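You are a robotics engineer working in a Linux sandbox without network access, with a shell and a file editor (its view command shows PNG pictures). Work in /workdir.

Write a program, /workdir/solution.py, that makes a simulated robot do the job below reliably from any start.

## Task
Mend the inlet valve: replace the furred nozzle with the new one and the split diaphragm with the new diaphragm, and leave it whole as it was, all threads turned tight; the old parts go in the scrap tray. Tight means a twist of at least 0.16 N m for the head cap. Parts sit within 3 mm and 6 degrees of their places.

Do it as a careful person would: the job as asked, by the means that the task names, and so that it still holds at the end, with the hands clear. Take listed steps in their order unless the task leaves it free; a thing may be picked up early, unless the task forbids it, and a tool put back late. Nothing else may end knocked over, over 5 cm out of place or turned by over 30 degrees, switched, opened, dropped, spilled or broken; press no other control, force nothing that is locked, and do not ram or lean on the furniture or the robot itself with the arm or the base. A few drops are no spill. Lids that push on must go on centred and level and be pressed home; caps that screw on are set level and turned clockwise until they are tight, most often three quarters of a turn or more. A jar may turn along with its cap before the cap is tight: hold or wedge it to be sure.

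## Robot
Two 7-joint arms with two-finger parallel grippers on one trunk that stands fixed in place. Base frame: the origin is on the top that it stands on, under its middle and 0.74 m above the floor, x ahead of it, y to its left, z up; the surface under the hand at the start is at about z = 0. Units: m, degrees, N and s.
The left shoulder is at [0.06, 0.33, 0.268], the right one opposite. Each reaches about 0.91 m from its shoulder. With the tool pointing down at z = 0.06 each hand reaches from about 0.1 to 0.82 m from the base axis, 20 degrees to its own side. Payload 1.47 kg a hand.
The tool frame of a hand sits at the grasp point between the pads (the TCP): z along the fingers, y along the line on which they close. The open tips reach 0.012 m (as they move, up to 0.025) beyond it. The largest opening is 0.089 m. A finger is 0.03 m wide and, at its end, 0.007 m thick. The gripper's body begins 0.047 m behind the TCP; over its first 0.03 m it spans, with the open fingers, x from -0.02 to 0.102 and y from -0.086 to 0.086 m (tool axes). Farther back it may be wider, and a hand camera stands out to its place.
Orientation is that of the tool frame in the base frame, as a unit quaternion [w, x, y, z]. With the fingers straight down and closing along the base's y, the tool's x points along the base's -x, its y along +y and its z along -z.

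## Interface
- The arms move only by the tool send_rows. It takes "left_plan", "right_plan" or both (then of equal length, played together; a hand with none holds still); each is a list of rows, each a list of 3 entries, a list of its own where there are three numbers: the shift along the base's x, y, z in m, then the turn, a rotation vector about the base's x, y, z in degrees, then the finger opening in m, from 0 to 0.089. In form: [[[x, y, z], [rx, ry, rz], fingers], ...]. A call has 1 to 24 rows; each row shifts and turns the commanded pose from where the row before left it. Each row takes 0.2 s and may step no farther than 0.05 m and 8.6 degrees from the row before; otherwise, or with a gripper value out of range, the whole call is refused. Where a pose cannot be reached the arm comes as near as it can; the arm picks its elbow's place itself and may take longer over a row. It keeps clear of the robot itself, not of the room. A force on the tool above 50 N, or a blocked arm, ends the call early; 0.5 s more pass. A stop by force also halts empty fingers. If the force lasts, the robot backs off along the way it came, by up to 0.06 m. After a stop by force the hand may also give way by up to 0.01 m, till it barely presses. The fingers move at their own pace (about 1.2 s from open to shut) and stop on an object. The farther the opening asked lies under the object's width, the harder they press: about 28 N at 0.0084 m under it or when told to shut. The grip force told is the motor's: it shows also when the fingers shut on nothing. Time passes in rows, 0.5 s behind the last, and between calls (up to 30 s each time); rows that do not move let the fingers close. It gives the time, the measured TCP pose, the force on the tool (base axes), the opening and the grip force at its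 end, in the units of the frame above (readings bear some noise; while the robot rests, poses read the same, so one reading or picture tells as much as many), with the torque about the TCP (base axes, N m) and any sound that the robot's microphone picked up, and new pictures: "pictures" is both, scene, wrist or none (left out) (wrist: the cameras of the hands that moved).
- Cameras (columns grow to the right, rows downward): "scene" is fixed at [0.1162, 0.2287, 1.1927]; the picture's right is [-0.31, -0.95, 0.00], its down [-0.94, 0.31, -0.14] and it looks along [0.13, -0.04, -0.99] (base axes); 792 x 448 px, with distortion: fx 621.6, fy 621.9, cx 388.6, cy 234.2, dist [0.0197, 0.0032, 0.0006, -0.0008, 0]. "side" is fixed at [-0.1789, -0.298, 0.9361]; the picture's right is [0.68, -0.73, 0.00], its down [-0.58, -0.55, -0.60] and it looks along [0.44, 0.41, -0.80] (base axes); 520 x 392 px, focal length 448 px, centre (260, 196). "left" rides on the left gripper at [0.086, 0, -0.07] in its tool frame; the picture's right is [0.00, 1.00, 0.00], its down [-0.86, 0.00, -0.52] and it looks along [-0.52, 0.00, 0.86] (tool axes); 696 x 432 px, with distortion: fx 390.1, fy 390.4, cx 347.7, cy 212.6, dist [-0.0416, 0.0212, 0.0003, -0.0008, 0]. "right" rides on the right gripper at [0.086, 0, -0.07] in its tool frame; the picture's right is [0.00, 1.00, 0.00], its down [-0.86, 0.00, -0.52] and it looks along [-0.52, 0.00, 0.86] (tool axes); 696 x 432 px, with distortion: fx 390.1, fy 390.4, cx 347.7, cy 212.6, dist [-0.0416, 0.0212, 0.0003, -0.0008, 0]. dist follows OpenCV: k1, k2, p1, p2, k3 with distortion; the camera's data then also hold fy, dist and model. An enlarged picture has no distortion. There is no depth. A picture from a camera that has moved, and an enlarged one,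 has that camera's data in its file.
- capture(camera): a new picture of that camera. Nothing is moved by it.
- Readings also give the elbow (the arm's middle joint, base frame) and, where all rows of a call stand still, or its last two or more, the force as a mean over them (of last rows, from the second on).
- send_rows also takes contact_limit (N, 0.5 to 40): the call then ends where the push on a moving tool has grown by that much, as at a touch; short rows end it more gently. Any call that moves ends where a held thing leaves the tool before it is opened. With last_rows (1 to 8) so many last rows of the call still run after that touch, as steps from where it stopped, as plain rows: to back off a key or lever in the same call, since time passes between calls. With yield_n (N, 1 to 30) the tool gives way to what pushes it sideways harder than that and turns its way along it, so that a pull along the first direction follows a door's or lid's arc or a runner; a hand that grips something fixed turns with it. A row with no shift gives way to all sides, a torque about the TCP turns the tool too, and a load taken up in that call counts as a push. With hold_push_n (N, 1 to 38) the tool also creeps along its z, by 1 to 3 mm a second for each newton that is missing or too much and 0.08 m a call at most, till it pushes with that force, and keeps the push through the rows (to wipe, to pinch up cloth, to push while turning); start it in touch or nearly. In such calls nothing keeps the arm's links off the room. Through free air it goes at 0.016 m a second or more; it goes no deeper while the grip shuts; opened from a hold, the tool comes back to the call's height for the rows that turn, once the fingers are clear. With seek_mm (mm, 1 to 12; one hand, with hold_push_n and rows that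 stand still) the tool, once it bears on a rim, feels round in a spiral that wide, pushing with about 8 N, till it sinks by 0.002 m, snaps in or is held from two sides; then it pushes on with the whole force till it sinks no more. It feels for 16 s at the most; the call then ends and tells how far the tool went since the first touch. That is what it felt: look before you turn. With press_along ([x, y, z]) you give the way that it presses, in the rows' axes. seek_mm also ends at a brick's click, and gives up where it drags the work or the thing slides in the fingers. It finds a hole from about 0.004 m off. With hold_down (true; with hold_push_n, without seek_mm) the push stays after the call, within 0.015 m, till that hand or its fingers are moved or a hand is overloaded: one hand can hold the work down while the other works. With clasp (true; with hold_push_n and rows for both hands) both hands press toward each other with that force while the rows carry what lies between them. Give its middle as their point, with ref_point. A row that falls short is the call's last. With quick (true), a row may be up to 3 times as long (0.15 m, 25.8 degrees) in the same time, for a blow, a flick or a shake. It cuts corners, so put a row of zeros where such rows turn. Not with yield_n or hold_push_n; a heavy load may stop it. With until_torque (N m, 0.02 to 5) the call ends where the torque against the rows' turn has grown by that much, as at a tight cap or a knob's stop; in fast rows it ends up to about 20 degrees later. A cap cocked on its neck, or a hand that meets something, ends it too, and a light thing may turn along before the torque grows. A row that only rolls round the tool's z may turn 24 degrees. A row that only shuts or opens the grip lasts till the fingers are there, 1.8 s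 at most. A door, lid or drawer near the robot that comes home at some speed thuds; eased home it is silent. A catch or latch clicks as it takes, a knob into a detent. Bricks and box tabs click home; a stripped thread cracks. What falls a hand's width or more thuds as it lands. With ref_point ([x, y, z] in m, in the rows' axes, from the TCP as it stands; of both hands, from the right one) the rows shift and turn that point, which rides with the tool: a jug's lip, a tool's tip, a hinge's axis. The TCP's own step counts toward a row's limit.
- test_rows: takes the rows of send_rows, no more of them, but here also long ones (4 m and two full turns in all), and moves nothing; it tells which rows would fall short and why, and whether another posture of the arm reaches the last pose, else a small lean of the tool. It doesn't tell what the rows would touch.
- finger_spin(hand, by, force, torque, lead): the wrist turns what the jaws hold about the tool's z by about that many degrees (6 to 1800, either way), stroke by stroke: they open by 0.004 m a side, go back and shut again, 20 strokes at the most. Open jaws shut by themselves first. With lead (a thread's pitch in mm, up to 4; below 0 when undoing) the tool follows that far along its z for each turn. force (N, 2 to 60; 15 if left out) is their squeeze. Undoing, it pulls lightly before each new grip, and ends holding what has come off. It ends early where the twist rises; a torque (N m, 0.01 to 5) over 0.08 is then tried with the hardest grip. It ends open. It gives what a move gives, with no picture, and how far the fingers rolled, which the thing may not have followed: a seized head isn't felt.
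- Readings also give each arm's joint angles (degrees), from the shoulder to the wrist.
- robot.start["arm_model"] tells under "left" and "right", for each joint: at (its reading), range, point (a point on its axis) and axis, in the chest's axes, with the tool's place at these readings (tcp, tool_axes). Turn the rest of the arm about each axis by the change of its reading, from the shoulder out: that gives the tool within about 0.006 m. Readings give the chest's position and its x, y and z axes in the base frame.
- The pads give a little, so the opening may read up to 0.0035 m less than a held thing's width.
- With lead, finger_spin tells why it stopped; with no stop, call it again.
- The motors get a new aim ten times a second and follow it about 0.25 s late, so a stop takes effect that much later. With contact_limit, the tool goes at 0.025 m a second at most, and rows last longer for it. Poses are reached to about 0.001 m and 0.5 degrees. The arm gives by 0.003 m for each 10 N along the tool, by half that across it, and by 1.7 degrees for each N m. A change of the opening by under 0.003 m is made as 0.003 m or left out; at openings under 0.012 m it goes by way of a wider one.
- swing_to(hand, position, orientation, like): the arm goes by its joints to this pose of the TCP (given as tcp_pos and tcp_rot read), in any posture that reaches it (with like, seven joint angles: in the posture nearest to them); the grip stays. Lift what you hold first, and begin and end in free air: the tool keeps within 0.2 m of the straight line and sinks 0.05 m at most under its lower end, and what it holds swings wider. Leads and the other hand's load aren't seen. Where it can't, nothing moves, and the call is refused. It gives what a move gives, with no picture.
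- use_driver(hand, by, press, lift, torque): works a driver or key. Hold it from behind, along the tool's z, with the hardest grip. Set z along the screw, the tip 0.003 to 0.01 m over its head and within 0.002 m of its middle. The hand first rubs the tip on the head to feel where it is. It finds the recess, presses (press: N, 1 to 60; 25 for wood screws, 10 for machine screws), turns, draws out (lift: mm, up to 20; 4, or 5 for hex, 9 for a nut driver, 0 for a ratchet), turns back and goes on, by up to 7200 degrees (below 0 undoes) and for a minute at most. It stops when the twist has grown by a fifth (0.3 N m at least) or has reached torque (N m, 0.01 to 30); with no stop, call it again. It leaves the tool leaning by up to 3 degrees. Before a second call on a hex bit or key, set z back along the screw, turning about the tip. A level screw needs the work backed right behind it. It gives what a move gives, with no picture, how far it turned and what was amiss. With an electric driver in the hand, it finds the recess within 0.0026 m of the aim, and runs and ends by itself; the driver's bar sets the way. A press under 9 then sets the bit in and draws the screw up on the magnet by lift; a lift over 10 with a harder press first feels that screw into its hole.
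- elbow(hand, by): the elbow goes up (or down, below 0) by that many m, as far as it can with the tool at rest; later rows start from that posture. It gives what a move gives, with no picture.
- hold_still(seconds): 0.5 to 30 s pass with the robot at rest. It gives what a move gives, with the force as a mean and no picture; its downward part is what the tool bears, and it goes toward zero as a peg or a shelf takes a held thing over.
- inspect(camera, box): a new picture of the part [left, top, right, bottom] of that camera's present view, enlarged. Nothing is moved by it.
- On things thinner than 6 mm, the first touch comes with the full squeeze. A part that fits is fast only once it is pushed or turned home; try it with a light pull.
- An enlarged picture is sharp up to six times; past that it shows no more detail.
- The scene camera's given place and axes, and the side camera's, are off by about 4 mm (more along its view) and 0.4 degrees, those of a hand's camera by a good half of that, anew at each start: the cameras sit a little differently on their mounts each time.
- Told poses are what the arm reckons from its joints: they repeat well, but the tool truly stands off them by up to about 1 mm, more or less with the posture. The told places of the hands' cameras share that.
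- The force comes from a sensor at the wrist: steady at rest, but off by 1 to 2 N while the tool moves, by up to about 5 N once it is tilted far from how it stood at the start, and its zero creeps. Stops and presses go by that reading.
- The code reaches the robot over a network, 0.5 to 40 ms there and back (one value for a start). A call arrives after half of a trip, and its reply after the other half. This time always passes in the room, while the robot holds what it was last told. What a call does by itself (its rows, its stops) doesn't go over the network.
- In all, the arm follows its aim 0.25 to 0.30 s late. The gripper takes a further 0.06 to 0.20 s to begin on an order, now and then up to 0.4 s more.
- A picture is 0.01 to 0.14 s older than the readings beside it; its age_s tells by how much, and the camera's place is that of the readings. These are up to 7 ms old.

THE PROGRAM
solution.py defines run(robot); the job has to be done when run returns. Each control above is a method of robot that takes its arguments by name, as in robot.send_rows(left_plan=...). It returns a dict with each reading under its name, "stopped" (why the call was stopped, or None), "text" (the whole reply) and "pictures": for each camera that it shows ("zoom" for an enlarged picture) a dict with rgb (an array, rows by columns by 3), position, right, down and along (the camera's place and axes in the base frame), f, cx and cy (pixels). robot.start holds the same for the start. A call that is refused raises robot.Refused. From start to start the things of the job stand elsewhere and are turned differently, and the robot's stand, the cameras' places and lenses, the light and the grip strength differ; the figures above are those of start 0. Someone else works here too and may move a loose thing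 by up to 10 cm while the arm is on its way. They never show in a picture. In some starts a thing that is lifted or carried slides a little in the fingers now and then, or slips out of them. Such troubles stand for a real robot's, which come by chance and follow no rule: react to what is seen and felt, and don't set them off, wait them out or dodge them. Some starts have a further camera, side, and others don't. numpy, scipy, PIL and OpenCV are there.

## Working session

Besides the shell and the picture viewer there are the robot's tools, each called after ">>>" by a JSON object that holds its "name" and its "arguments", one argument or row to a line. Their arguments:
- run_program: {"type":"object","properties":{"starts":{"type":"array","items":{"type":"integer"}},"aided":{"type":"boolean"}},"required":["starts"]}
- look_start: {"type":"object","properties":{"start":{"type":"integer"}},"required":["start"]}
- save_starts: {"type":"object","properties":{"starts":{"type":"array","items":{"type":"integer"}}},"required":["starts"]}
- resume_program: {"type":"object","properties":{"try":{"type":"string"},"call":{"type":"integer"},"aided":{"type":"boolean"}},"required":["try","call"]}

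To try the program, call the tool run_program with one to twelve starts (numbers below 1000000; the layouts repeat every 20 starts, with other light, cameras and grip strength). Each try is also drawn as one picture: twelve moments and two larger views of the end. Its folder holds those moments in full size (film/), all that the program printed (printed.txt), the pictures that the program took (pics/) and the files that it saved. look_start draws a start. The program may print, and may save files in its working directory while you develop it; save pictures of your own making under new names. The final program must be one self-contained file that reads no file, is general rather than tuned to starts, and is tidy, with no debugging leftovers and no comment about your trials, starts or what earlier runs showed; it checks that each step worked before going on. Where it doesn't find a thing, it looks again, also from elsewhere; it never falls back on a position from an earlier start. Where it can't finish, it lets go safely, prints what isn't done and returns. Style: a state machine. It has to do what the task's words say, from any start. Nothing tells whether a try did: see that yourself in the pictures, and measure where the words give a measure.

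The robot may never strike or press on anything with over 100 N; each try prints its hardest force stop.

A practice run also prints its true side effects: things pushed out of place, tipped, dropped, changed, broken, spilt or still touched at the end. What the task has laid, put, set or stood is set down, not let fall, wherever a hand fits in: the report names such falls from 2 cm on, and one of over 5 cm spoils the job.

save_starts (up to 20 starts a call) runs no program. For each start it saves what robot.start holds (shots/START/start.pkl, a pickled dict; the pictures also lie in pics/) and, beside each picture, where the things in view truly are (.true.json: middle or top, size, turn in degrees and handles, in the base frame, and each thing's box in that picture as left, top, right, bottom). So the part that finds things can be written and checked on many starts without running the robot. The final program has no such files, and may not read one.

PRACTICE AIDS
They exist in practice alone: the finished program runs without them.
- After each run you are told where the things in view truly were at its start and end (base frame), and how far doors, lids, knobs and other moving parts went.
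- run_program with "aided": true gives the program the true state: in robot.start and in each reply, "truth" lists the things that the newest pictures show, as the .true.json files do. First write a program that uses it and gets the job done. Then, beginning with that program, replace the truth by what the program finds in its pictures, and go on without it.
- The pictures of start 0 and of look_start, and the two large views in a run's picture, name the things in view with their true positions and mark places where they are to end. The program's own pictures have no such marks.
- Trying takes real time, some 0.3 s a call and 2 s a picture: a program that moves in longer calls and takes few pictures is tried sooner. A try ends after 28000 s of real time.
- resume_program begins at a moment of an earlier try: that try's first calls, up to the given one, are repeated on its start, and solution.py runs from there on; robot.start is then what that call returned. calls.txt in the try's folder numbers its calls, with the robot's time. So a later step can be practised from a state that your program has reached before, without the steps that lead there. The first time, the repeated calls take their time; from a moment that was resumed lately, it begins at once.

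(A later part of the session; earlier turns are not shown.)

>>> {"name": "run_program", "arguments": {
  "starts": [24,25],
  "aided": true
}}

```text
start 24: the program ran to its end; ended at 389 s after 239 calls; force stops 0; side effects: none; picture: runs/016_start24/film.png
truly, at the start (base frame, m): new nozzle middle [0.454, -0.153, 0.014], turned -139.0 degrees; new diaphragm middle [0.386, 0.153, 0.007], turned 53.0 degrees; float arm middle [0.33, -0.173, 0.147], turned -90.0 degrees; pivot pin middle [0.327, -0.135, 0.177], turned -90.0 degrees; head cap middle [0.33, -0.075, 0.141], turned -90.0 degrees; scrap tray top [0.246, -0.447, 0.004], turned -55.0 degrees; leaflet middle [0.61, 0.152, 0.133], turned -93.0 degrees; spares block middle [0.198, -0.029, 0.009], turned -95.0 degrees
truly, at the end (base frame, m): new nozzle middle [0.454, -0.153, 0.014], turned -139.0 degrees; seat ring middle [0.371, -0.595, 0.011], turned -179.0 degrees; new diaphragm middle [0.386, 0.153, 0.007], turned 53.0 degrees; float arm middle [0.517, -0.279, 0.037], turned -120.0 degrees; pivot pin middle [0.308, 0.08, 0.007], turned 45.0 degrees; head cap middle [0.456, -0.491, 0.029], turned -75.0 degrees; furred nozzle middle [0.33, -0.075, 0.127], turned -90.0 degrees; split diaphragm middle [0.276, -0.468, 0.011], turned -164.0 degrees; scrap tray top [0.247, -0.447, 0.004], turned -55.0 degrees; scrap tray middle [0.247, -0.447, 0.015], turned -55.0 degrees
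[389] Could not put the furred nozzle in the tray: no grip suits the furred nozzle as it lies.
[389] Could not put the furred nozzle in the tray: no grip suits the furred nozzle as it lies.
[389] Could not put the furred nozzle in the tray: no grip suits the furred nozzle as it lies.
[389] Could not put the furred nozzle in the tray: no grip suits the furred nozzle as it lies.
[389] Could not put the furred nozzle in the tray: no grip suits the furred nozzle as it lies.
[389] Could not put the furred nozzle in the tray: no grip suits the furred nozzle as it lies.
[389] Not done: put the furred nozzle in the tray; fit the new nozzle; fit the seat ring; fit the new diaphragm; set the head cap on; tighten the head cap; fit the float arm; push the pivot pin in; check the whole and take the hands away

start 25: the program ran to its end; ended at 422 s after 240 calls; force stops 0; side effects: none; picture: runs/016_start25/film.png
truly, at the start (base frame, m): new nozzle middle [0.251, 0.089, 0.014], turned 165.0 degrees; new diaphragm middle [0.416, 0.256, 0.007], turned 127.0 degrees; float arm middle [0.33, 0.077, 0.147], turned -90.0 degrees; pivot pin middle [0.327, 0.115, 0.177], turned -90.0 degrees; head cap middle [0.33, 0.175, 0.141], turned -90.0 degrees; scrap tray top [0.242, -0.195, 0.004], turned -125.0 degrees; spares block middle [0.267, 0.333, 0.009], turned -66.0 degrees
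truly, at the end (base frame, m): new nozzle middle [0.251, 0.089, 0.014], turned 165.0 degrees; seat ring middle [0.223, 0.624, 0.011], turned 15.0 degrees; new diaphragm middle [0.416, 0.256, 0.007], turned 127.0 degrees; float arm middle [0.37, 0.455, 0.037], turned 135.0 degrees; pivot pin middle [0.475, 0.139, 0.006], turned -165.0 degrees; head cap middle [0.433, 0.602, 0.029], turned -13.0 degrees; furred nozzle middle [0.33, 0.175, 0.127], turned -90.0 degrees; split diaphragm middle [0.253, -0.159, 0.011], turned -135.0 degrees; scrap tray top [0.242, -0.195, 0.004], turned -125.0 degrees; spares block middle [0.267, 0.333, 0.009], turned -66.0 degrees
[422] Could not put the furred nozzle in the tray: no grip suits the furred nozzle as it lies.
[422] Could not put the furred nozzle in the tray: no grip suits the furred nozzle as it lies.
[422] Could not put the furred nozzle in the tray: no grip suits the furred nozzle as it lies.
[422] Could not put the furred nozzle in the tray: no grip suits the furred nozzle as it lies.
[422] Could not put the furred nozzle in the tray: no grip suits the furred nozzle as it lies.
[422] Could not put the furred nozzle in the tray: no grip suits the furred nozzle as it lies.
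[422] Not done: put the furred nozzle in the tray; fit the new nozzle; fit the seat ring; fit the new diaphragm; set the head cap on; tighten the head cap; fit the float arm; push the pivot pin in; check the whole and take the hands away
```

```bash
cd /workdir && ls && wc -l src/* && cat dev/mk.sh && cat dev/tail.py && cat dev/inj1.py
```

```text
dev
pics
runs
shots
solution.py
src
start0
  275 src/p1_geometry.py
  173 src/p2_models.py
  287 src/p3_vision.py
  224 src/p4_arm.py
  175 src/p5_plan.py
  217 src/p6_bench.py
  368 src/p7_job.py
 1719 total
#!/bin/bash
cd /workdir; cat src/p[1-9]*.py > solution.py; [ "$1" = final ] || cat dev/tail.py $1 >> solution.py; python3 -c "import ast;ast.parse(open('solution.py').read())"


# ======== development logging (not part of the final program)
import time as _time, traceback as _tb, functools as _ft, pickle as _pk
_log = open('log.txt', 'w', buffering=1)
_print = print
np.set_printoptions(precision=1, suppress=True, linewidth=200)
_S = dict(t=0.0, truth={}, depth=0, job=None, t0=_time.process_time(), n=0, tt={})
def L(*a): _print(f"{_S['t']:6.1f} c{_S['n']:<4d}{_time.process_time()-_S['t0']:4.0f}s", '  ' * _S['depth'], *a, file=_log)
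def print(*a): L('PRINT', *a); _print(f"[{_S['t']:.0f}]", *a)
class _Spy:
    def __init__(s, r): s._r = r; s.start = r.start; s.Refused = r.Refused; s._see(r.start)
    def _see(s, rep):
        _S['t'] = rep.get('time_s', _S['t'])
        _S['text'] = rep.get('text', '')
        t = rep.get('truth')
        if t:
            for x in (t['things'] if isinstance(t, dict) else t):
                if 'centre' in x: _S['truth'][x['name']] = x; _S['tt'][x['name']] = _S['n']
        if rep.get('stopped') and 'as much as' not in rep['stopped']: L('STOP', rep['stopped'])
        for k in rep:
            if 'fall short' in k: L('SHORT', k, rep[k], {q: v for q, v in rep.items() if q not in (k, 'text', 'pictures', 'stopped', 'truth')})
        snd = [k for k in rep if 'sound' in k or 'heard' in k]
        for k in snd: L('SOUND', k, rep[k])
    def __getattr__(s, name):
        f = getattr(s._r, name)
        def g(**k):
            _S['n'] += 1
            rep = f(**k); s._see(rep); return rep
        return g
def _err(part, pose):
    t = _S['truth'].get(part.name)
    if t is None or pose is None: return 'no truth'
    m = apply(pose, part.shape.middle)
    stale = '' if _S['n'] - _S['tt'][part.name] < 1 else f" (old {_S['n'] - _S['tt'][part.name]})"
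    return f"err {(m - t['centre']) * 1000} tilt {angle(pose[:3, 2], Z):.0f}/{t.get('tilt')} yaw {heading(pose[:3, 0]):.1f}|{heading(pose[:3, 2]):.0f}/{t['yaw']}{stale}"
def _wrap(cls, name, post=None, pre=None):
    f = getattr(cls, name)
    @_ft.wraps(f)
    def g(*a, **k):
        if pre: pre(*a, **k)
        _S['depth'] += 1
        try: r = f(*a, **k)
        finally: _S['depth'] -= 1
        if post: post(r, *a, **k)
        return r
    setattr(cls, name, g)
_fits = []
_enc = {}
def _sh(shape):
    if id(shape) not in _enc: _enc[id(shape)] = (shape, [(type(x).__name__, x.__dict__) for x in shape.solids])
    return _enc[id(shape)][1]
def _pfit(r, s, shape, pose, views, slack, *a, **k):
    _S['fit'] = s; s.k = len(_fits)
    _fits.append(dict(n=_S['n'], t=_S['t'], shape=_sh(shape), start=pose, pose=s.pose, slack=slack, axes=s.axes, support=s.support, scene=[(_sh(x), q) for x, q in s.scene], truth=dict(_S['truth']),
        views=[dict(key=int(v.rgb.sum()), pose=v.pose, tint=v.tint, screen=[(_sh(x), q) for x, q in v.screen]) for v in views]))
_wrap(Fit, '__init__', _pfit)
def _F(): f = _S['fit']; return f"#{f.k} sup {f.support:.2f} share {f.share:.2f} merit {getattr(f, 'merit', -1):.2f} moved {f.offset * f.slack}"
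def _plook(v, h, *a, **k): v.t = _S['t']
_wrap(Hand, 'look', _plook)
def _pol(h, pose): return f"{h.side} p={pose[:3, 3] * 1000} az,spin,lean={h.arm.polar(pose)[[0, 3, 4, 5]].round()}"
def _verr():
    b = _S['job'].bench; t = _S.get('V')
    return f"valve err {(b.valve.pose[:2, 3] - t) * 1000} yaw {heading(b.valve.pose[:3, 0]):.2f}" if t is not None else ''
def _ploc(r, b, th, views):
    if th is b.valve and 'head cap' in _S['truth']: _S['V'] = np.round(np.array(_S['truth']['head cap']['centre'][:2]) / 0.005) * 0.005
    L('locate', th.name, r, None if th.pose is None else th.pose[:2, 3] * 1000, _verr() if th is b.valve and r else '')
_wrap(Bench, 'locate', _ploc)
_wrap(Hand, 'calibrate', lambda r, h, v: L('calibrate', h.side, _F(), h.tint * 100))
_wrap(Bench, 'examine', lambda r, b, p, pt: L('examined', p.name, r, _F(), _err(p, p.pose)), lambda b, p, pt: L('examine', p.name, pt * 1000))
_wrap(Hand, 'can_follow', lambda r, h, p, *a: r or L('cannot', _pol(h, p[-1])))
_wrap(Fitter, 'hover', lambda r, f, h, p: L('place', _pol(h, r @ inverse(h.hold))))
_wrap(Bench, 'find', None, lambda b, p, *a: L('find', p.name))
_wrap(Fitter, 'choose', lambda r, f, p, g: L('choose', p.name, f'cost {r[2]:.2f}', '' if r[1] is None else _pol(r[0], r[1]) + f" hold {apply(inverse(r[1]), p.middle) * 1000} pitch {angle(r[1][:3, 2], -p.pose[:3, 2]):.0f}"))
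_wrap(Fitter, 'sight_seat', lambda r, f, h, p: L('sight_seat', p.name, _F(), _verr()))
_wrap(Fitter, 'sight_part', lambda r, f, h, p: L('sight_part', p.name, _F(), _err(p, p.pose)))
_wrap(Fitter, 'sight_load', lambda r, f, h: L('sight_load', h.load.name, _F(), _err(h.load, h.pose @ h.hold), '| before', _err(h.load, h.pose @ _S['hold'])), lambda f, h: _S.__setitem__('hold', h.hold))
_wrap(Fitter, 'check_seated', lambda r, f, h, p: L('seated', p.name, _F(), _err(p, p.pose)))
_wrap(Hand, 'close_on', lambda r, h, p: p.name == 'head cap' and _S.get('quiet') or L('closed', p.name, f'w={h.width * 1000:.1f} F={h.force}'))
_wrap(Hand, 'feel', lambda r, h, g, *a: L('feel', r, 'left', (h.pose[:3, 3] - g[:3, 3]) * 1000, 'F', h.force, _pol(h, h.pose)))
def _ptw(r, f, h, g, a, b, *x, **k): _S['quiet'] = True; (r or abs(a - b) < 10 or 'V' in _S and False) and L('twist', round(a), round(b), r, f'T={h.torque[2]:.3f} F={h.force} z={f.bench.cap.pose[2, 3] * 1000:.1f}')
_wrap(Fitter, 'twist', _ptw)
_wrap(Hand, 'seek', lambda r, h, d: L('seek', h.pose[:3, 3] * 1000, 'F', h.force, _S['text'][-260:].replace('\n', ' ') if _VERBOSE else ''))
def _snap(job, st):
    b = job.bench
    d = dict(start=_S['start'], n=_S['n'], V=_S.get('V'), bare=b.bare, state=st.name,
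             things=[{k: v for k, v in t.__dict__.items() if k in ('pose', 'fitted', 'measured')} for t in b.things],
             hands=[{k: v for k, v in h.__dict__.items() if k in ('aim', 'opening', 'mount', 'tint')} for h in b.hands])
    if not any(h.load for h in b.hands): _snaps.setdefault(st.name, []).append(d)
_snaps = {}
def run(robot):
    spy, first = _Spy(robot), State.SURVEY
    if _RESUME:
        d = _pk.load(open(f'/workdir/runs/{_RESUME[0]}/snaps.pkl', 'rb'))[_RESUME[1]][_RESUME[2]]
        spy.start = d['start']; _S['V'] = d['V']; _S['n'] = d['n']; first = State[d['state']]
    _S['start'] = {k: v for k, v in spy.start.items() if k != 'pictures'}
    _S['start']['pictures'] = {k: spy.start['pictures'][k] for k in ('left', 'right')}
    job = _S['job'] = Job(spy)
    if _RESUME:
        b = job.bench; b.bare = d['bare']; rep = spy.hold_still(seconds=0.5)
        for t, x in zip(b.things + b.hands, d['things'] + d['hands']): t.__dict__.update(x)
        for h in b.hands: h.note(rep)
    for st, act in list(job.actions.items()):
        def g(st=st, act=act):
            L('==', st.name); _S['quiet'] = False; _S['state'] = st; _snap(job, st)
            try: return act()
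            except Trouble:
                if 'fit' in _S: L('last fit', _F())
                raise
        job.actions[st] = g
    try: job.run(first)
    except Exception: L(_tb.format_exc()); _print(_tb.format_exc()[-600:])
    _pk.dump(_fits, open('fits.pkl', 'wb')); _pk.dump(_snaps, open('snaps.pkl', 'wb'))
_RESUME = None
_VERBOSE = False
_VERBOSE = True
_sl = Fitter.sight_load
def _sl2(f, h):
    _sl(f, h)
    if _S['state'].name.startswith('FIT') and _S.setdefault('done', {}).setdefault(_S['state'], _S['n']) == _S['n']:
        h.hold = (shift(0, 0.0015, 0.0018) if h.load.name == 'pivot pin' else shift(0.0022, 0.0012, 0) if h.load.name != 'float arm' else shift(0.001, 0.0015, 0)) @ h.hold
Fitter.sight_load = _sl2
```

```bash
cd /workdir && cat src/p1*.py src/p2*.py
```

```text
"""Mend the inlet valve: strip it, scrap the old nozzle and diaphragm, and build it up with the new ones.

The hand cameras are calibrated on the fingers. Every thing is found by its colour and then measured by
fitting the edges of its shape. Grips and paths are chosen for clearance. A state machine runs the steps,
checks each one and repeats it where it did not work.
"""
import copy
import itertools
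from collections import Counter
from enum import Enum
from functools import cached_property, lru_cache, partial
from typing import NamedTuple

import cv2
import numpy as np
from scipy.spatial.transform import Rotation

MM = 0.001
X, Y, Z = np.eye(3)


class Trouble(Exception):
    """A step did not work; it may be tried again."""


# ---------------------------------------------------------------------------------------------- poses

def shift(x=0.0, y=0.0, z=0.0):
    pose = np.eye(4)
    pose[:3, 3] = x, y, z
    return pose


def turn(axis, degrees=1.0):
    """A turn about the origin, by the rotation vector axis * degrees."""
    pose = np.eye(4)
    pose[:3, :3] = cv2.Rodrigues(np.radians(np.asarray(axis, float) * degrees))[0]
    return pose


def inverse(pose):
    result = np.eye(4)
    result[:3, :3] = pose[:3, :3].T
    result[:3, 3] = -pose[:3, :3].T @ pose[:3, 3]
    return result


def apply(pose, points):
    return np.asarray(points) @ pose[:3, :3].T + pose[:3, 3]


def raised(pose, height):
    return shift(z=height) @ pose


def backed(pose, distance):
    """A tool's pose, drawn back along its fingers."""
    return pose @ shift(z=-distance)


def unit(vectors):
    vectors = np.asarray(vectors, float)
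    return vectors / np.maximum(np.linalg.norm(vectors, axis=-1, keepdims=True), 1e-12)


def length(vector):
    return float(np.linalg.norm(vector))


def heading(vector):
    return float(np.degrees(np.arctan2(vector[1], vector[0])))


def wrapped(degrees):
    return (degrees + 180.0) % 360.0 - 180.0


def angle(a, b):
    return float(np.degrees(np.arccos(np.clip(unit(a) @ unit(b), -1.0, 1.0))))


def turn_between(start, end):
    """The rotation vector, in degrees and base axes, from one pose to another."""
    return Rotation.from_matrix(end[:3, :3] @ start[:3, :3].T).as_rotvec(degrees=True)


def aligning(a, b):
    """The shortest turn that takes direction a to direction b."""
    axis = np.cross(a, b)
    if length(axis) < 1e-9:
        axis = np.cross(a, X if abs(a[0]) < 0.9 else Y)
    return turn(unit(axis), angle(a, b))


def placed(position, rotation):
    pose = rotation.copy()
    pose[:3, 3] = position
    return pose


def stepped(pose, step, spin):
    """The pose after a shift and a turn about its own origin, both in base axes."""
    return placed(pose[:3, 3] + step, turn(spin) @ pose)


def apart(a, b):
    return length(a[:3, 3] - b[:3, 3])


def line(start, end, step, degrees=8.0):
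    """Evenly spaced poses after start, up to end."""
    way, spin = end[:3, 3] - start[:3, 3], turn_between(start, end)
    count = int(max(length(way) / step, length(spin) / degrees)) + 1
    return [stepped(start, way * k / count, spin * k / count) for k in range(1, count + 1)]


# --------------------------------------------------------------------------------------------- solids

class Solid:
    """A simple solid, centred in its own frame. Its sizes are given in mm and kept in m."""

    def __init__(self, middle, half, frame, drawn):
        self.half = np.abs(half) * MM
        self.frame = (np.eye(4) if frame is None else frame) @ shift(*(np.asarray(middle) * MM))
        self.drawn = drawn

    def hides(self, points, eye):
        """Which of the points lie behind this solid, seen from the eye."""
        ray = eye - points
        ray[np.abs(ray) < 1e-9] = 1e-9
        a, b = (-self.half - points) / ray, (self.half - points) / ray
        enter = np.maximum(np.minimum(a, b).max(1), 0.0)
        leave = np.minimum(np.maximum(a, b).min(1), 1.0)
        hidden = leave > enter
        if hidden.any():
            along = enter[hidden, None] + (leave - enter)[hidden, None] * np.linspace(0.03, 0.97, 14)
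            probes = points[hidden, None] + along[..., None] * ray[hidden, None]
            hidden[hidden] = (self.distance(probes) < -0.12 * MM).any(1)
        return hidden


class Box(Solid):
    """A box between the given limits, rounded by bevel. drawn names the axes along which it shows edges."""

    def __init__(self, x, y, z, bevel=0.0, frame=None, drawn="x y z"):
        limits = np.array([x, y, z], float)
        super().__init__(limits.mean(1), (limits[:, 1] - limits[:, 0]) / 2, frame, drawn)
        self.bevel = bevel * MM

    def distance(self, points):
        out = np.abs(points) - (self.half - self.bevel)
        return np.linalg.norm(np.maximum(out, 0.0), axis=-1) + np.minimum(out.max(-1), 0.0) - self.bevel

    def hull(self):
        signs = np.array(list(itertools.product((-1, 1), repeat=3)))
        if not self.bevel:
            return signs * self.half
        return np.vstack([signs * (self.half - self.bevel * (1 - axis)) for axis in np.eye(3)])

    def skin(self, step):
        ticks = [np.linspace(-h, h, int(np.ceil(2 * h / step)) + 1) for h in self.half]
        grid = np.stack(np.meshgrid(*ticks), -1).reshape(-1, 3)
        grid = grid[(np.abs(grid) > self.half - 1e-9).any(1)]
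        core = np.clip(grid, self.bevel - self.half, self.half - self.bevel)
        return core + unit(grid - core) * self.bevel

    def edges(self, eye, step):
        """Points and tangents of the lines that may show as edges from the eye."""
        core = self.half - self.bevel
        for k, signs in itertools.product(range(3), itertools.product((-1, 1), repeat=2)):
            across = [(k + 1) % 3, (k + 2) % 3]
            facing = np.array(signs) * eye[across] > self.half[across]
            if "xyz"[k] not in self.drawn or not facing.any() or (facing.all() and self.bevel > 1.2 * MM):
                continue
            corner, outward = np.zeros(3), np.zeros(3)
            corner[across], outward[across] = signs * core[across], signs
            normal = unit(outward if facing.all() else np.cross(np.eye(3)[k], eye - corner))
            along = np.linspace(-0.9, 0.9, int(2 * core[k] / step) + 2) * core[k]
            points = corner + normal * np.sign(normal @ outward) * self.bevel + np.outer(along, np.eye(3)[k])
            yield points, np.tile(np.eye(3)[k], (len(points), 1))


class Round(Solid):
    """A cylinder, cone or tube about z. Radius and bore are numbers, or pairs for its foot and its top."""

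    def __init__(self, radius, z, bore=0.0, at=(0, 0), frame=None, drawn="foot side top"):
        self.radius, self.bore = np.broadcast_to(radius, 2) * MM, np.broadcast_to(bore, 2) * MM
        widest = np.max(radius)
        super().__init__([*at, np.mean(z)], [widest, widest, (z[1] - z[0]) / 2], frame, drawn)

    def distance(self, points):
        reach, z = np.hypot(points[..., 0], points[..., 1]), points[..., 2]
        ends = (-self.half[2], self.half[2])
        side = reach - np.interp(z, ends, self.radius)
        if self.bore.any():
            side = np.maximum(side, np.interp(z, ends, self.bore) - reach)
        end = np.abs(z) - self.half[2]
        return np.hypot(np.maximum(side, 0.0), np.maximum(end, 0.0)) + np.minimum(np.maximum(side, end), 0.0)

    @staticmethod
    def circle(radius, z, count):
        a = np.arange(count) * 2 * np.pi / count
        return np.stack([radius * np.cos(a), radius * np.sin(a), np.full(count, z)], 1)

    def hull(self):
        return np.vstack([self.circle(r, s * self.half[2], 20) for r, s in zip(self.radius, (-1, 1))])

    def skin(self, step):
        height = self.half[2]
        levels = np.linspace(-height, height, int(np.ceil(2 * height / step)) + 1)
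        rings = [(np.interp(z, (-height, height), self.radius), z) for z in levels]
        for outer, inner, z in zip(self.radius, self.bore, (-height, height)):
            rings += [(r, z) for r in np.arange(inner, outer - step / 2, step)]
        return np.vstack([self.circle(r, z, int(2 * np.pi * r / step) + 4) for r, z in rings])

    def edges(self, eye, step):
        """Points and tangents of the rims, and of the two lines where the side turns away from the eye."""
        height = self.half[2]
        for outer, inner, z, end in zip(self.radius, self.bore, (-height, height), ("foot", "top")):
            for radius in (outer, inner):
                if end in self.drawn and radius > 0:
                    points = self.circle(radius, z, int(2 * np.pi * radius / step) + 8)
                    yield points, unit(np.cross(Z, points))
        seen = self.radius.mean() + (self.radius[1] - self.radius[0]) * eye[2] / (2 * height)
        if "side" in self.drawn and abs(seen) < np.hypot(*eye[:2]) and height > step / 2:
            for side in (-1, 1):
                a = np.arctan2(eye[1], eye[0]) + side * np.arccos(seen / np.hypot(*eye[:2]))
                foot, top = (np.array([r * np.cos(a), r * np.sin(a), z])
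                             for r, z in zip(self.radius, (-height, height)))
                points = foot + np.outer(np.linspace(0.1, 0.9, int(2 * height / step) + 1), top - foot)
                yield points, np.tile(unit(top - foot), (len(points), 1))


class Shape:
    """A rigid thing made of solids. A scene is a list of (shape, pose) pairs."""

    def __init__(self, *solids):
        self.solids = solids
        self.hulls = [apply(solid.frame, solid.hull()) for solid in solids]
        self.corners = np.vstack(self.hulls)
        self.low, self.high = self.corners.min(0), self.corners.max(0)
        self.middle, self.size = (self.low + self.high) / 2, self.high - self.low
        self._skins = {}

    def at(self, pose):
        """Its solids, moved by the pose."""
        solids = [copy.copy(solid) for solid in self.solids]
        for solid in solids:
            solid.frame = pose @ solid.frame
        return solids

    def skin(self, step):
        """Points all over the surface."""
        if step not in self._skins:
            self._skins[step] = np.vstack([apply(solid.frame, solid.skin(step)) for solid in self.solids])
        return self._skins[step]

    def edges(self, eye, step):
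        points, tangents = [np.empty((0, 3))], [np.empty((0, 3))]
        for solid in self.solids:
            for line, along in solid.edges(apply(inverse(solid.frame), eye), step):
                points.append(apply(solid.frame, line))
                tangents.append(along @ solid.frame[:3, :3].T)
        return np.vstack(points), np.vstack(tangents)


def hidden(points, eye, scene):
    """Which of the points something in the scene hides from the eye."""
    result = np.zeros(len(points), bool)
    for shape, pose in scene:
        for solid in shape.solids:
            back = inverse(pose @ solid.frame)
            result |= solid.hides(apply(back, points), apply(back, eye))
    return result



# --------------------------------------------------------------------------------------------- models
# The valve's frame lies on the table under the cap's axis, with the float towards -y.
# A loose part's frame lies at its foot, with z along its axis.

FORK = Shape(
    Box((-9.3, 9.3), (-68, -52), (79, 169)),
    Box((-9.4, -4.4), (-68, -52), (169, 184), bevel=0.8),
    Box((4.4, 9.4), (-68, -52), (169, 184), bevel=0.8),
    Box((-9, 9), (-72, -48), (163, 173), drawn=""))
BODY = Shape(
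    Round(19.5, (90, 110), drawn=""),
    Round(21, (110, 122), drawn="side top"),
    Round(12.3, (122, 125.5), bore=6.3, drawn="top"))
BASE = Shape(
    Box((-45, 45), (-218, 50), (0, 6)),
    Round(21, (6, 8), drawn="top"),
    Round(19, (8, 24), drawn=""),
    Round(11, (24, 90), drawn="side"),
    Box((-5, 5), (0, 37), (50, 108), drawn=""),
    Box((-4, 4), (-52, 0), (72, 96), drawn=""),
    Round(8, (6, 105), at=(0, -155), drawn="side"),
    Box((-21, 21), (-190, -120), (105, 110)))
NOZZLE = Shape(
    Round(5.6, (0, 12.5), drawn="foot side"),
    Round(8, (12.5, 22.6)),
    Round((8, 3.5), (22.6, 27), bore=1.5, drawn="side top"))
RING = Shape(
    Round(19.2, (0, 19), bore=13),
    Round(19.5, (19, 22), bore=16.5, drawn="side top"))
DIAPHRAGM = Shape(
    Round(16, (0, 3)),
    Round(6, (3, 13)))
CAP = Shape(
    Round(25.5, (0, 33), drawn="foot"),
    Round((25.5, 23.6), (33, 37.5), drawn="top"),
    Round(11, (37.5, 48.5)),
    Round(3.5, (48.5, 58.5), drawn="foot side"),
    Round((3.5, 2.7), (58.5, 59.2), drawn="top"))
PIN = Shape(
    Round(6.4, (0, 14)),
    Round(2.5, (14, 38.5), drawn="foot side"),
    Round((2.5, 1.2), (38.5, 42), drawn="side top"))
FLOAT = Box((-38.5, 55), (-27, 27), (0, 53), bevel=10)
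FLOAT_ARM = Shape(
    FLOAT,
    Box((-153, 19.5), (-3.8, 3.8), (63, 72.8), bevel=0.5),
    Box((-95, -79), (-3.8, 3.8), (60, 74.2), bevel=0.5),
    Box((1, 15), (-3.5, 3.5), (53, 63), drawn=""))
TRAY = Shape(
    Box((-75, 75), (-55, 55), (0, 4), drawn=""),
    *(Box((-75, 75), (side * 52, side * 55), (0, 30), drawn="x") for side in (-1, 1)),
    *(Box((side * 72, side * 75), (-55, 55), (0, 30), drawn="y") for side in (-1, 1)))
BLOCK = Shape(Box((-55, 55), (-30, 30), (0, 18)))
LEAFLET = Shape(
    Box((-210, 210), (-96, 96), (0, 2), drawn="x y"),
    Box((-210, 210), (0, 2), (0, 297), frame=shift(y=-96 * MM) @ turn(X, -27)),
    Box((-142, 142), (-20, 96), (0, 130), drawn=""))
ROBOT = Shape(
    Round(52, (0, 95)),
    Box((-110, 75), (-26, 26), (90, 112)),
    Box((-28, 15), (-20, 20), (0, 700), frame=shift(z=0.11) @ turn(Y, -12)),
    *(Round(radius, z, at=(60, side * 330)) for side in (-1, 1) for radius, z in ((65, (0, 12)), (52, (12, 330)))))
PALM = Shape(
    Box((-24, 24), (-50, 50), (-75, -47)),
    Box((-38, 38), (-48, 48), (-150, -75)),
    Box((-58, -30), (-25, 25), (-112, -73)),
    Box((68, 104), (-16, 16), (-90, -52)),
    Box((30, 86), (-6, 6), (-125, -75)),
    Round(45, (-290, -150)))


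def fingertip(opening):
    """How far the fingertips reach beyond the TCP."""
    return np.interp(opening / MM, (0, 13, 20, 30, 40, 55, 70, 89),
                     (23.8, 25.0, 24.8, 24.6, 23.8, 21.7, 18.3, 11.1)) * MM


@lru_cache(maxsize=None)
def fingers(opening):
    """Both fingers in the tool's frame: pad, backing plate, rib, hinge and links."""
    gap, tip = opening / 2 / MM, fingertip(opening) / MM
    return Shape(*(Box((-half, half), (side * inner, side * outer), z, drawn=drawn)
                   for side in (-1, 1) for half, inner, outer, z, drawn in (
        (15, gap, gap + 2, (tip - 39, tip - 1), "x z"),
        (16, gap + 2, gap + 7, (tip - 40, tip), "x z"),
        (10, gap + 7, gap + 13, (tip - 40, tip - 11), ""),
        (12, gap + 2, gap + 21, (tip - 55, tip - 35), ""),
        (10, gap + 2, 50 + 0.82 * gap, (-75, tip - 48), ""))))


class Seat(NamedTuple):
    """A part's place in the valve, in the valve's frame."""
    pose: np.ndarray
    depth: float                  # how far the part goes in
    host: Shape                   # what shows where the seat is
    mouth: tuple                  # the middle of the seat's opening
    way: np.ndarray = Z           # the direction in which the part comes out
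    sight: tuple = (0.015, 0.0)   # the tool's x and y at which the mouth shows past the held part


NOZZLE_POSE, RING_POSE, DIAPHRAGM_POSE, CAP_POSE = (shift(z=z * MM) for z in (113, 122, 141, 112.4))
FLOAT_POSE = shift(0, -0.147, 0.110) @ turn(Z, -90)
PIN_POSE = shift(-0.0245, -0.06, 0.177) @ turn(Y, 90)
CAP_TRAVEL, CAP_LEAD = 10 * MM, 2.5 * MM

NOZZLE_SEAT = Seat(NOZZLE_POSE, 12 * MM, BODY, (0, 0, 0.125))
RING_SEAT = Seat(RING_POSE, 18 * MM, Shape(*BODY.solids, *NOZZLE.at(NOZZLE_POSE)), (0, 0, 0.125))
DIAPHRAGM_SEAT = Seat(DIAPHRAGM_POSE, 3 * MM, Shape(*RING.at(RING_POSE)), (0, 0, 0.144))
CAP_SEAT = Seat(raised(CAP_POSE, CAP_TRAVEL), 32 * MM,
                Shape(*BODY.solids, *RING.at(RING_POSE), *DIAPHRAGM.at(DIAPHRAGM_POSE)), (0, 0, 0.144))
FLOAT_SEAT = Seat(FLOAT_POSE, 14 * MM, FORK, (0, -0.06, 0.18), sight=(0.06, 0.03))
PIN_SEAT = Seat(PIN_POSE, 27 * MM, Shape(*FORK.solids, *FLOAT_ARM.at(FLOAT_POSE)[1:]), (0, -0.06, 0.18), way=-X)
TRAY_FLOOR = 4 * MM
LEVELS = (0.0, BASE.hulls[0][:, 2].max(), BLOCK.high[2])
STAND = Shape(*BASE.solids, *BODY.solids, *FORK.solids)
WHOLE_VALVE = Shape(*STAND.solids, *CAP.at(CAP_POSE), *FLOAT_ARM.at(FLOAT_POSE), *PIN.at(PIN_POSE))


class Thing:
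    """Something on the table, and where it is believed to be.

    colour is that of its patch, which is the whole shape unless given. outline is a solid whose top is
    looked for while the thing stands upright.
    """

    def __init__(self, name, shape, colour, outline=None, patch=None):
        self.name, self.shape, self.colour, self.outline = name, shape, colour, outline
        self.patch = patch or shape
        self.pose = None

    @property
    def middle(self):
        return apply(self.pose, self.shape.middle)


class Part(Thing):
    """A loose part of the valve. The fingers close along its y on a width, between two heights; all in mm."""

    def __init__(self, name, shape, colour, seat, width, between, enough, avoid=None, is_round=True, lies=0, **looks):
        super().__init__(name, shape, colour, **looks)
        self.seat, self.is_round, self.avoid, self.lies = seat, is_round, avoid, lies
        self.width, self.between, self.enough = width * MM, np.array(between) * MM, enough * MM
        self.opening, self.squeeze = self.width + 13 * MM, max(self.width - 10 * MM, 3 * MM)
        self.fitted = False       # whether it is in its seat
        self.measured = False     # whether its pose is good enough to plan a grip on

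    def alike(self, pose):
        """All poses in which it looks the same as in this one."""
        if not self.is_round:
            return pose[None]
        axis = pose[:3, 2]
        level = unit(np.cross(Z, axis) if 1 < angle(axis, Z) < 179 else np.cross(axis, X))
        pose = pose.copy()
        pose[:3, :2] = np.column_stack([np.cross(level, axis), level])
        return np.array([pose @ turn(Z, spin) for spin in range(0, 360, 15)])

    def resting(self, tilt):
        """Its pose on the table, with its middle over the origin, when tipped about y by that much."""
        pose = turn(Y, tilt) @ shift(*-self.shape.middle)
        return raised(pose, -apply(pose, self.shape.corners)[:, 2].min())

    def settled(self, pose):
        """The pose made exact where the part seems to rest in its usual way on a known level, or None."""
        axis = pose[:3, 2]
        if abs(angle(axis, Z) - self.lies) > 7:
            return None
        middle = apply(pose, self.shape.middle)
        rest = shift(*middle[:2]) @ turn(Z, heading(axis if self.lies else pose[:3, 0])) @ self.resting(self.lies)
        height = middle[2] - apply(rest, self.shape.middle)[2]
        level = min(LEVELS, key=lambda level: abs(level - height))
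        return raised(rest, level) if abs(level - height) < 3 * MM else None
```

```bash
cd /workdir && cat src/p3*.py
```

```text
# --------------------------------------------------------------------------------------------- vision

# Limits of redness, blueness and lightness. The first two are log ratios to green, less those of the table.
COLOURS = {
    "table": ((-0.045, 0.045), (-0.08, 0.06), (3.5, 9.0)),
    "wood": ((0.01, 0.12), (-0.25, -0.03), (3.5, 9.0)),
    "brown": ((0.06, 0.35), (-0.2, 0.15), (2.8, 5.1)),
    "red": ((0.3, 9.0), (-0.12, 0.4), (0.0, 9.0)),
    "orange": ((0.25, 9.0), (-9.0, -0.08), (0.0, 9.0)),
    "blue": ((-9.0, -0.22), (0.28, 9.0), (0.0, 9.0)),
    "pale": ((-0.16, 0.0), (0.045, 0.3), (3.4, 9.0)),
    "white": ((-0.16, 0.0), (0.09, 0.3), (4.3, 9.0)),
    "black": ((-0.2, 0.03), (0.08, 0.4), (0.0, 4.45))}
FAINT_EDGE = 0.012


def sample(image, pixels):
    """The image's values at an array of pixels with two or three dimensions."""
    grid = np.asarray(pixels, np.float32)
    if grid.ndim == 2:
        return sample(image, grid[:, None])[:, 0]
    return cv2.remap(image, grid, None, cv2.INTER_LINEAR)


def tones(rgb):
    """Redness, blueness and lightness of each pixel."""
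    level = np.log(cv2.blur(rgb.astype(np.float32), (3, 3)) + 8)
    return np.dstack([level[..., 0] - level[..., 1], level[..., 2] - level[..., 1], level.mean(2)])


def edge_map(rgb):
    """Thin edges: for each pixel its strength, 0 to 1, times the cosine and sine of twice its direction."""
    level = cv2.GaussianBlur(np.log(rgb.astype(np.float32) + 30), (0, 0), 1.1)
    dx, dy = cv2.Sobel(level, -1, 1, 0, scale=1 / 8), cv2.Sobel(level, -1, 0, 1, scale=1 / 8)
    double = np.dstack([(dx * dx - dy * dy).mean(2), (2 * dx * dy).mean(2)])
    power = np.hypot(double[..., 0], double[..., 1])
    across = np.arctan2(double[..., 1], double[..., 0]) / 2
    step = np.dstack([np.cos(across), np.sin(across)])
    grid = np.dstack(np.meshgrid(np.arange(rgb.shape[1]), np.arange(rgb.shape[0])))
    ridge = (power >= sample(power, grid + step)) & (power > sample(power, grid - step))
    return double * (ridge / (power + FAINT_EDGE ** 2))[..., None]


def doubled(normals):
    return np.column_stack([2 * normals[:, 0] ** 2 - 1, 2 * normals[:, 0] * normals[:, 1]])


class View:
    """A picture and the pose of its camera. screen is what of the robot stands in the way, and tint is the
    redness and blueness of the table in this camera."""

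    def __init__(self, picture, pose=None, screen=(), tint=(0.0, 0.0)):
        self.rgb, self.screen, self.tint = picture["rgb"], list(screen), tint
        told = np.column_stack([picture[key] for key in ("right", "down", "along", "position")])
        self.pose = np.vstack([told, [0, 0, 0, 1]]) if pose is None else pose
        self.eye = self.pose[:3, 3]
        self.focal = np.array([picture["f"], picture.get("fy", picture["f"])], float)
        self.centre = np.array([picture["cx"], picture["cy"]], float)
        self.dist = np.array(picture.get("dist", np.zeros(5)), float)
        self.size = np.array(self.rgb.shape[1::-1])

    def project(self, points):
        local = apply(inverse(self.pose), points)
        x, y = (local[..., k] / np.maximum(local[..., 2], MM) for k in (0, 1))
        k1, k2, p1, p2, k3 = self.dist
        r2 = np.minimum(x * x + y * y, 1.5)
        scale = 1 + r2 * (k1 + r2 * (k2 + r2 * k3)) + np.clip(2 * p1 * y + 2 * p2 * x, -0.1, 0.1)
        return np.stack([x * scale + p2 * r2, y * scale + p1 * r2], -1) * self.focal + self.centre

    def on_level(self, pixels, height):
        """Where the rays through the pixels meet the level plane at that height."""
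        lens = np.array([[self.focal[0], 0, self.centre[0]], [0, self.focal[1], self.centre[1]], Z])
        flat = cv2.undistortPoints(np.asarray(pixels, float).reshape(-1, 1, 2), lens, self.dist)[:, 0]
        rays = np.column_stack([flat, np.ones(len(flat))]) @ self.pose[:3, :3].T
        return self.eye + rays * ((height - self.eye[2]) / np.minimum(rays[:, 2:], -0.02))

    def scale(self, point):
        """Pixels to the metre at a point."""
        return self.focal[0] / max((point - self.eye) @ self.pose[:3, 2], 0.03)

    def frames(self, points):
        pixels = self.project(points)
        return ((pixels > 3) & (pixels < self.size - 4)).all(-1)

    def shows(self, points, scene=()):
        seen = self.frames(points)
        seen[seen] = ~hidden(points[seen], self.eye, self.screen + list(scene))
        return seen

    @cached_property
    def edges(self):
        return edge_map(self.rgb)

    @cached_property
    def tones(self):
        return tones(self.rgb)

    @cached_property
    def unscreened(self):
        return ~self.silhouette(self.screen, grow=4)

    def coloured(self, colour):
        low, high = np.array(COLOURS[colour]).T + (*self.tint, 0.0)
        return cv2.inRange(self.tones, low, high) > 0

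    def silhouette(self, scene, grow=0):
        mask = np.zeros(self.size[::-1], np.uint8)
        for shape, pose in scene:
            for hull in shape.hulls:
                points = apply(pose, hull)
                points = points[(points - self.eye) @ self.pose[:3, 2] > 5 * MM]
                if len(points) > 2:
                    pixels = np.clip(self.project(points), -8000, 8000).round().astype(np.int32)
                    cv2.fillConvexPoly(mask, cv2.convexHull(pixels), 1)
        return (cv2.dilate(mask, np.ones((2 * grow + 1,) * 2, np.uint8)) if grow else mask) > 0

    def filling(self, shape, pose, colour, scene=()):
        """The part of the shape's visible surface that has the colour, or None where too little shows."""
        points = apply(pose, shape.skin(length(shape.size) / 25))
        points = points[self.shows(points, [(shape, pose), *scene])]
        if len(points) < 12:
            return None
        return float(sample(self.coloured(colour).astype(np.float32), self.project(points)).mean())

    def blobs(self, colour, ignored):
        """The pixels of each patch of that colour."""
        mask = self.coloured(colour) & self.unscreened & ~self.silhouette(ignored, grow=3)
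        mask = cv2.morphologyEx(mask.astype(np.uint8), cv2.MORPH_OPEN, np.ones((3, 3), np.uint8))
        count, labels = cv2.connectedComponents(cv2.morphologyEx(mask, cv2.MORPH_CLOSE, np.ones((3, 3), np.uint8)))
        return [np.argwhere(labels == label)[:, ::-1] for label in range(1, count)]


class Trace:
    """The visible edges of a shape in one view, and how they move there along six freedoms."""

    def __init__(self, view, shape, pose, scene, freedoms):
        self.view = view
        middle = apply(pose, shape.middle)
        self.window = max(1.0, 0.15 * MM * view.scale(middle))
        step = max(4 / view.scale(middle), length(shape.size) / 90)
        points, tangents = shape.edges(apply(inverse(pose), view.eye), step)
        points, tangents = apply(pose, points), tangents @ pose[:3, :3].T
        own = ~hidden(points, view.eye, [(shape, pose)])
        seen = own & view.shows(points, scene)
        self.count, self.share = int(seen.sum()), seen.sum() / max(own.sum(), 1)
        points, tangents = points[seen], tangents[seen]
        self.pixels = view.project(points)
        along = unit(view.project(points + 0.1 * MM * tangents) - self.pixels)
        self.normals = np.column_stack([-along[:, 1], along[:, 0]])
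        self.double = doubled(self.normals)
        self.motion = np.stack([(view.project(apply(freedoms(0.01 * step), points)) - self.pixels) * 100
                                for step in np.eye(6)], -1)
        self.slope = np.einsum("ni,nik->nk", self.normals, self.motion)

    def agreement(self, edges, pixels):
        """How strong an edge of the right direction lies at each of an (edge point, place) array of pixels."""
        found = sample(edges, pixels)
        along = np.einsum("nmi,ni->nm", found, self.double)
        return np.maximum(2 * along - np.hypot(found[..., 0], found[..., 1]), 0.0)

    def profile(self, reach):
        offsets = np.arange(-np.ceil(reach), np.ceil(reach) + 1)
        pixels = self.pixels[:, None] + offsets[:, None] * self.normals[:, None]
        return offsets, self.agreement(self.view.edges, pixels)


class Fit:
    """Fits a shape to the edges in some views, starting from a rough pose.

    slack is how far that pose may be off: three shifts in mm and three turns in degrees, along the axes
    of the given frame. Afterwards pose is the result, share the part of the shape's edges that could be
    seen, and support the part of those that the pictures show.
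    """

    def __init__(self, shape, pose, views, slack, scene=(), frame=None):
        self.shape, self.views, self.scene = shape, views, list(scene)
        self.pose, self.slack, self.offset = pose, np.array(slack, float), np.zeros(6)
        self.axes = np.eye(3) if frame is None else frame[:3, :3]
        self.share = self.support = 0.0
        window = self.search()
        for window in (window, window / 2, 1.0):
            self.refine(window)
        self.judge()

    def freedoms(self, step):
        middle, step = apply(self.pose, self.shape.middle), step * self.slack
        return shift(*(middle + self.axes @ step[:3] * MM)) @ turn(self.axes @ step[3:]) @ shift(*-middle)

    def traces(self):
        traces = [Trace(view, self.shape, self.pose, self.scene, self.freedoms) for view in self.views]
        return [trace for trace in traces if trace.count >= 8]

    def move(self, step):
        self.pose = self.freedoms(step) @ self.pose
        self.offset = self.offset + step

    def search(self):
        """Tries a grid of poses on blurred edges and takes the best. Gives the grid's step in pixels."""
        traces = self.traces()
        if not traces:
            return 1.0
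        slope = np.vstack([trace.slope for trace in traces])
        _, travel, directions = np.linalg.svd(slope / np.sqrt(len(slope)), full_matrices=False)
        step = 1.5
        while np.prod(2 * np.round(travel / step) + 1) > 2500:
            step *= 1.15
        ticks = [np.arange(-n, n + 1) * step / max(t, step) for t, n in zip(travel, np.round(travel / step))]
        grid = np.stack(np.meshgrid(*ticks), -1).reshape(-1, 6) @ directions
        score = np.zeros(len(grid))
        for trace in traces:
            blurred = cv2.GaussianBlur(trace.view.edges, (0, 0), step)
            pixels = trace.pixels[:, None] + np.einsum("nik,mk->nmi", trace.motion, grid)
            score += np.minimum(trace.agreement(blurred, pixels), 0.4 / step).sum(0)
        self.move(grid[np.argmax(score * np.exp(-0.06 * (grid ** 2).sum(1)))])
        return 1.5 * step

    def refine(self, widest):
        """Least squares, each edge point drawn to the edges in a window that narrows."""
        traces = self.traces()
        profiles = [trace.profile(3 * max(widest, trace.window) + 2) for trace in traces]
        step = np.zeros(6)
        for narrowing in np.geomspace(1.0, 0.5, 8):
            matrix, pull = 4 * np.eye(6), -4 * self.offset
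            for trace, (offsets, strength) in zip(traces, profiles):
                window = max(widest * narrowing, trace.window)
                near = strength * np.exp(-0.5 * ((offsets - (trace.slope @ step)[:, None]) / window) ** 2)
                mass = near.sum(1) + 1e-9
                weight = mass / (mass + 0.3) * min(1.0, 120 / trace.count) / window ** 2
                matrix += trace.slope.T @ (trace.slope * weight[:, None])
                pull += trace.slope.T @ (weight * (near @ offsets) / mass)
            step = np.linalg.solve(matrix, pull)
        self.move(step)

    def judge(self):
        traces = self.traces()
        if traces:
            found = [trace.profile(1.5 * trace.window)[1].sum(1) > 0.3 for trace in traces]
            self.support = float(np.concatenate(found).mean())
            self.share = float(max(trace.share for trace in traces))


CELL = 3 * MM
PLAN = np.dstack(np.meshgrid(np.arange(-0.05, 0.85, CELL), np.arange(-0.7, 0.75, CELL)))


def cells(points):
    """The column and row on the plan of each point."""
    return ((points[..., :2] - PLAN[0, 0]) / CELL).round().astype(np.int32)


def on_plan(view, image, height):
    """An image from a view redrawn on the table's plan, as if all that it shows lay at that height."""
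    return sample(image, view.project(np.dstack([PLAN, np.full(PLAN.shape[:2], height)])))


def upright_places(outline, views, count):
    """The likeliest poses on the table for a thing with this outline, a solid whose top is looked for."""
    height = outline.frame[2, 3] + outline.half[2]
    edges, cover = 0.0, 0.0
    for view in views:
        known = cv2.erode(on_plan(view, view.unscreened.astype(np.float32), height), np.ones((5, 5))) > 0.99
        edges = edges + edge_map(on_plan(view, view.rgb, height)) * known[..., None]
        cover = cover + known
    edges = cv2.GaussianBlur((edges / np.sqrt(np.maximum(cover, 1))[..., None]).astype(np.float32), (0, 0), 1.2)
    points, tangents = Shape(outline).edges(outline.frame[:3, 3] + Z, CELL)
    top = (points[:, 2] > height - 0.5 * MM) & (np.abs(tangents[:, 2]) < 0.5)
    points, tangents = points[top] - outline.frame[:3, 3], tangents[top]
    reach = int(length(outline.half) / CELL) + 2
    yaws = [0.0] if isinstance(outline, Round) else np.arange(0, 180, np.degrees(2.5 / reach))
    best, best_yaw = np.zeros(PLAN.shape[:2], np.float32), np.zeros(PLAN.shape[:2])
    for yaw in yaws:
        spin = turn(Z, yaw)
        columns, rows = (apply(spin, points)[:, :2] / CELL + reach).round().astype(int).T
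        kernel = np.zeros((2 * reach + 1, 2 * reach + 1, 2), np.float32)
        kernel[rows, columns] = -doubled(apply(spin, tangents))
        score = sum(cv2.filter2D(edges[..., k], -1, kernel[..., k], borderType=cv2.BORDER_CONSTANT) for k in (0, 1))
        best_yaw[score > best] = yaw
        best = np.maximum(best, score)
    places = []
    for _ in range(count):
        cell = np.unravel_index(np.argmax(best), best.shape)
        best[np.linalg.norm(PLAN - PLAN[cell], axis=2) < 0.02] = 0
        places += [shift(*PLAN[cell]) @ turn(Z, best_yaw[cell] + flip) @ shift(*-outline.frame[:2, 3])
                   for flip in ((0,) if len(yaws) == 1 else (0, 180))]
    return places
```

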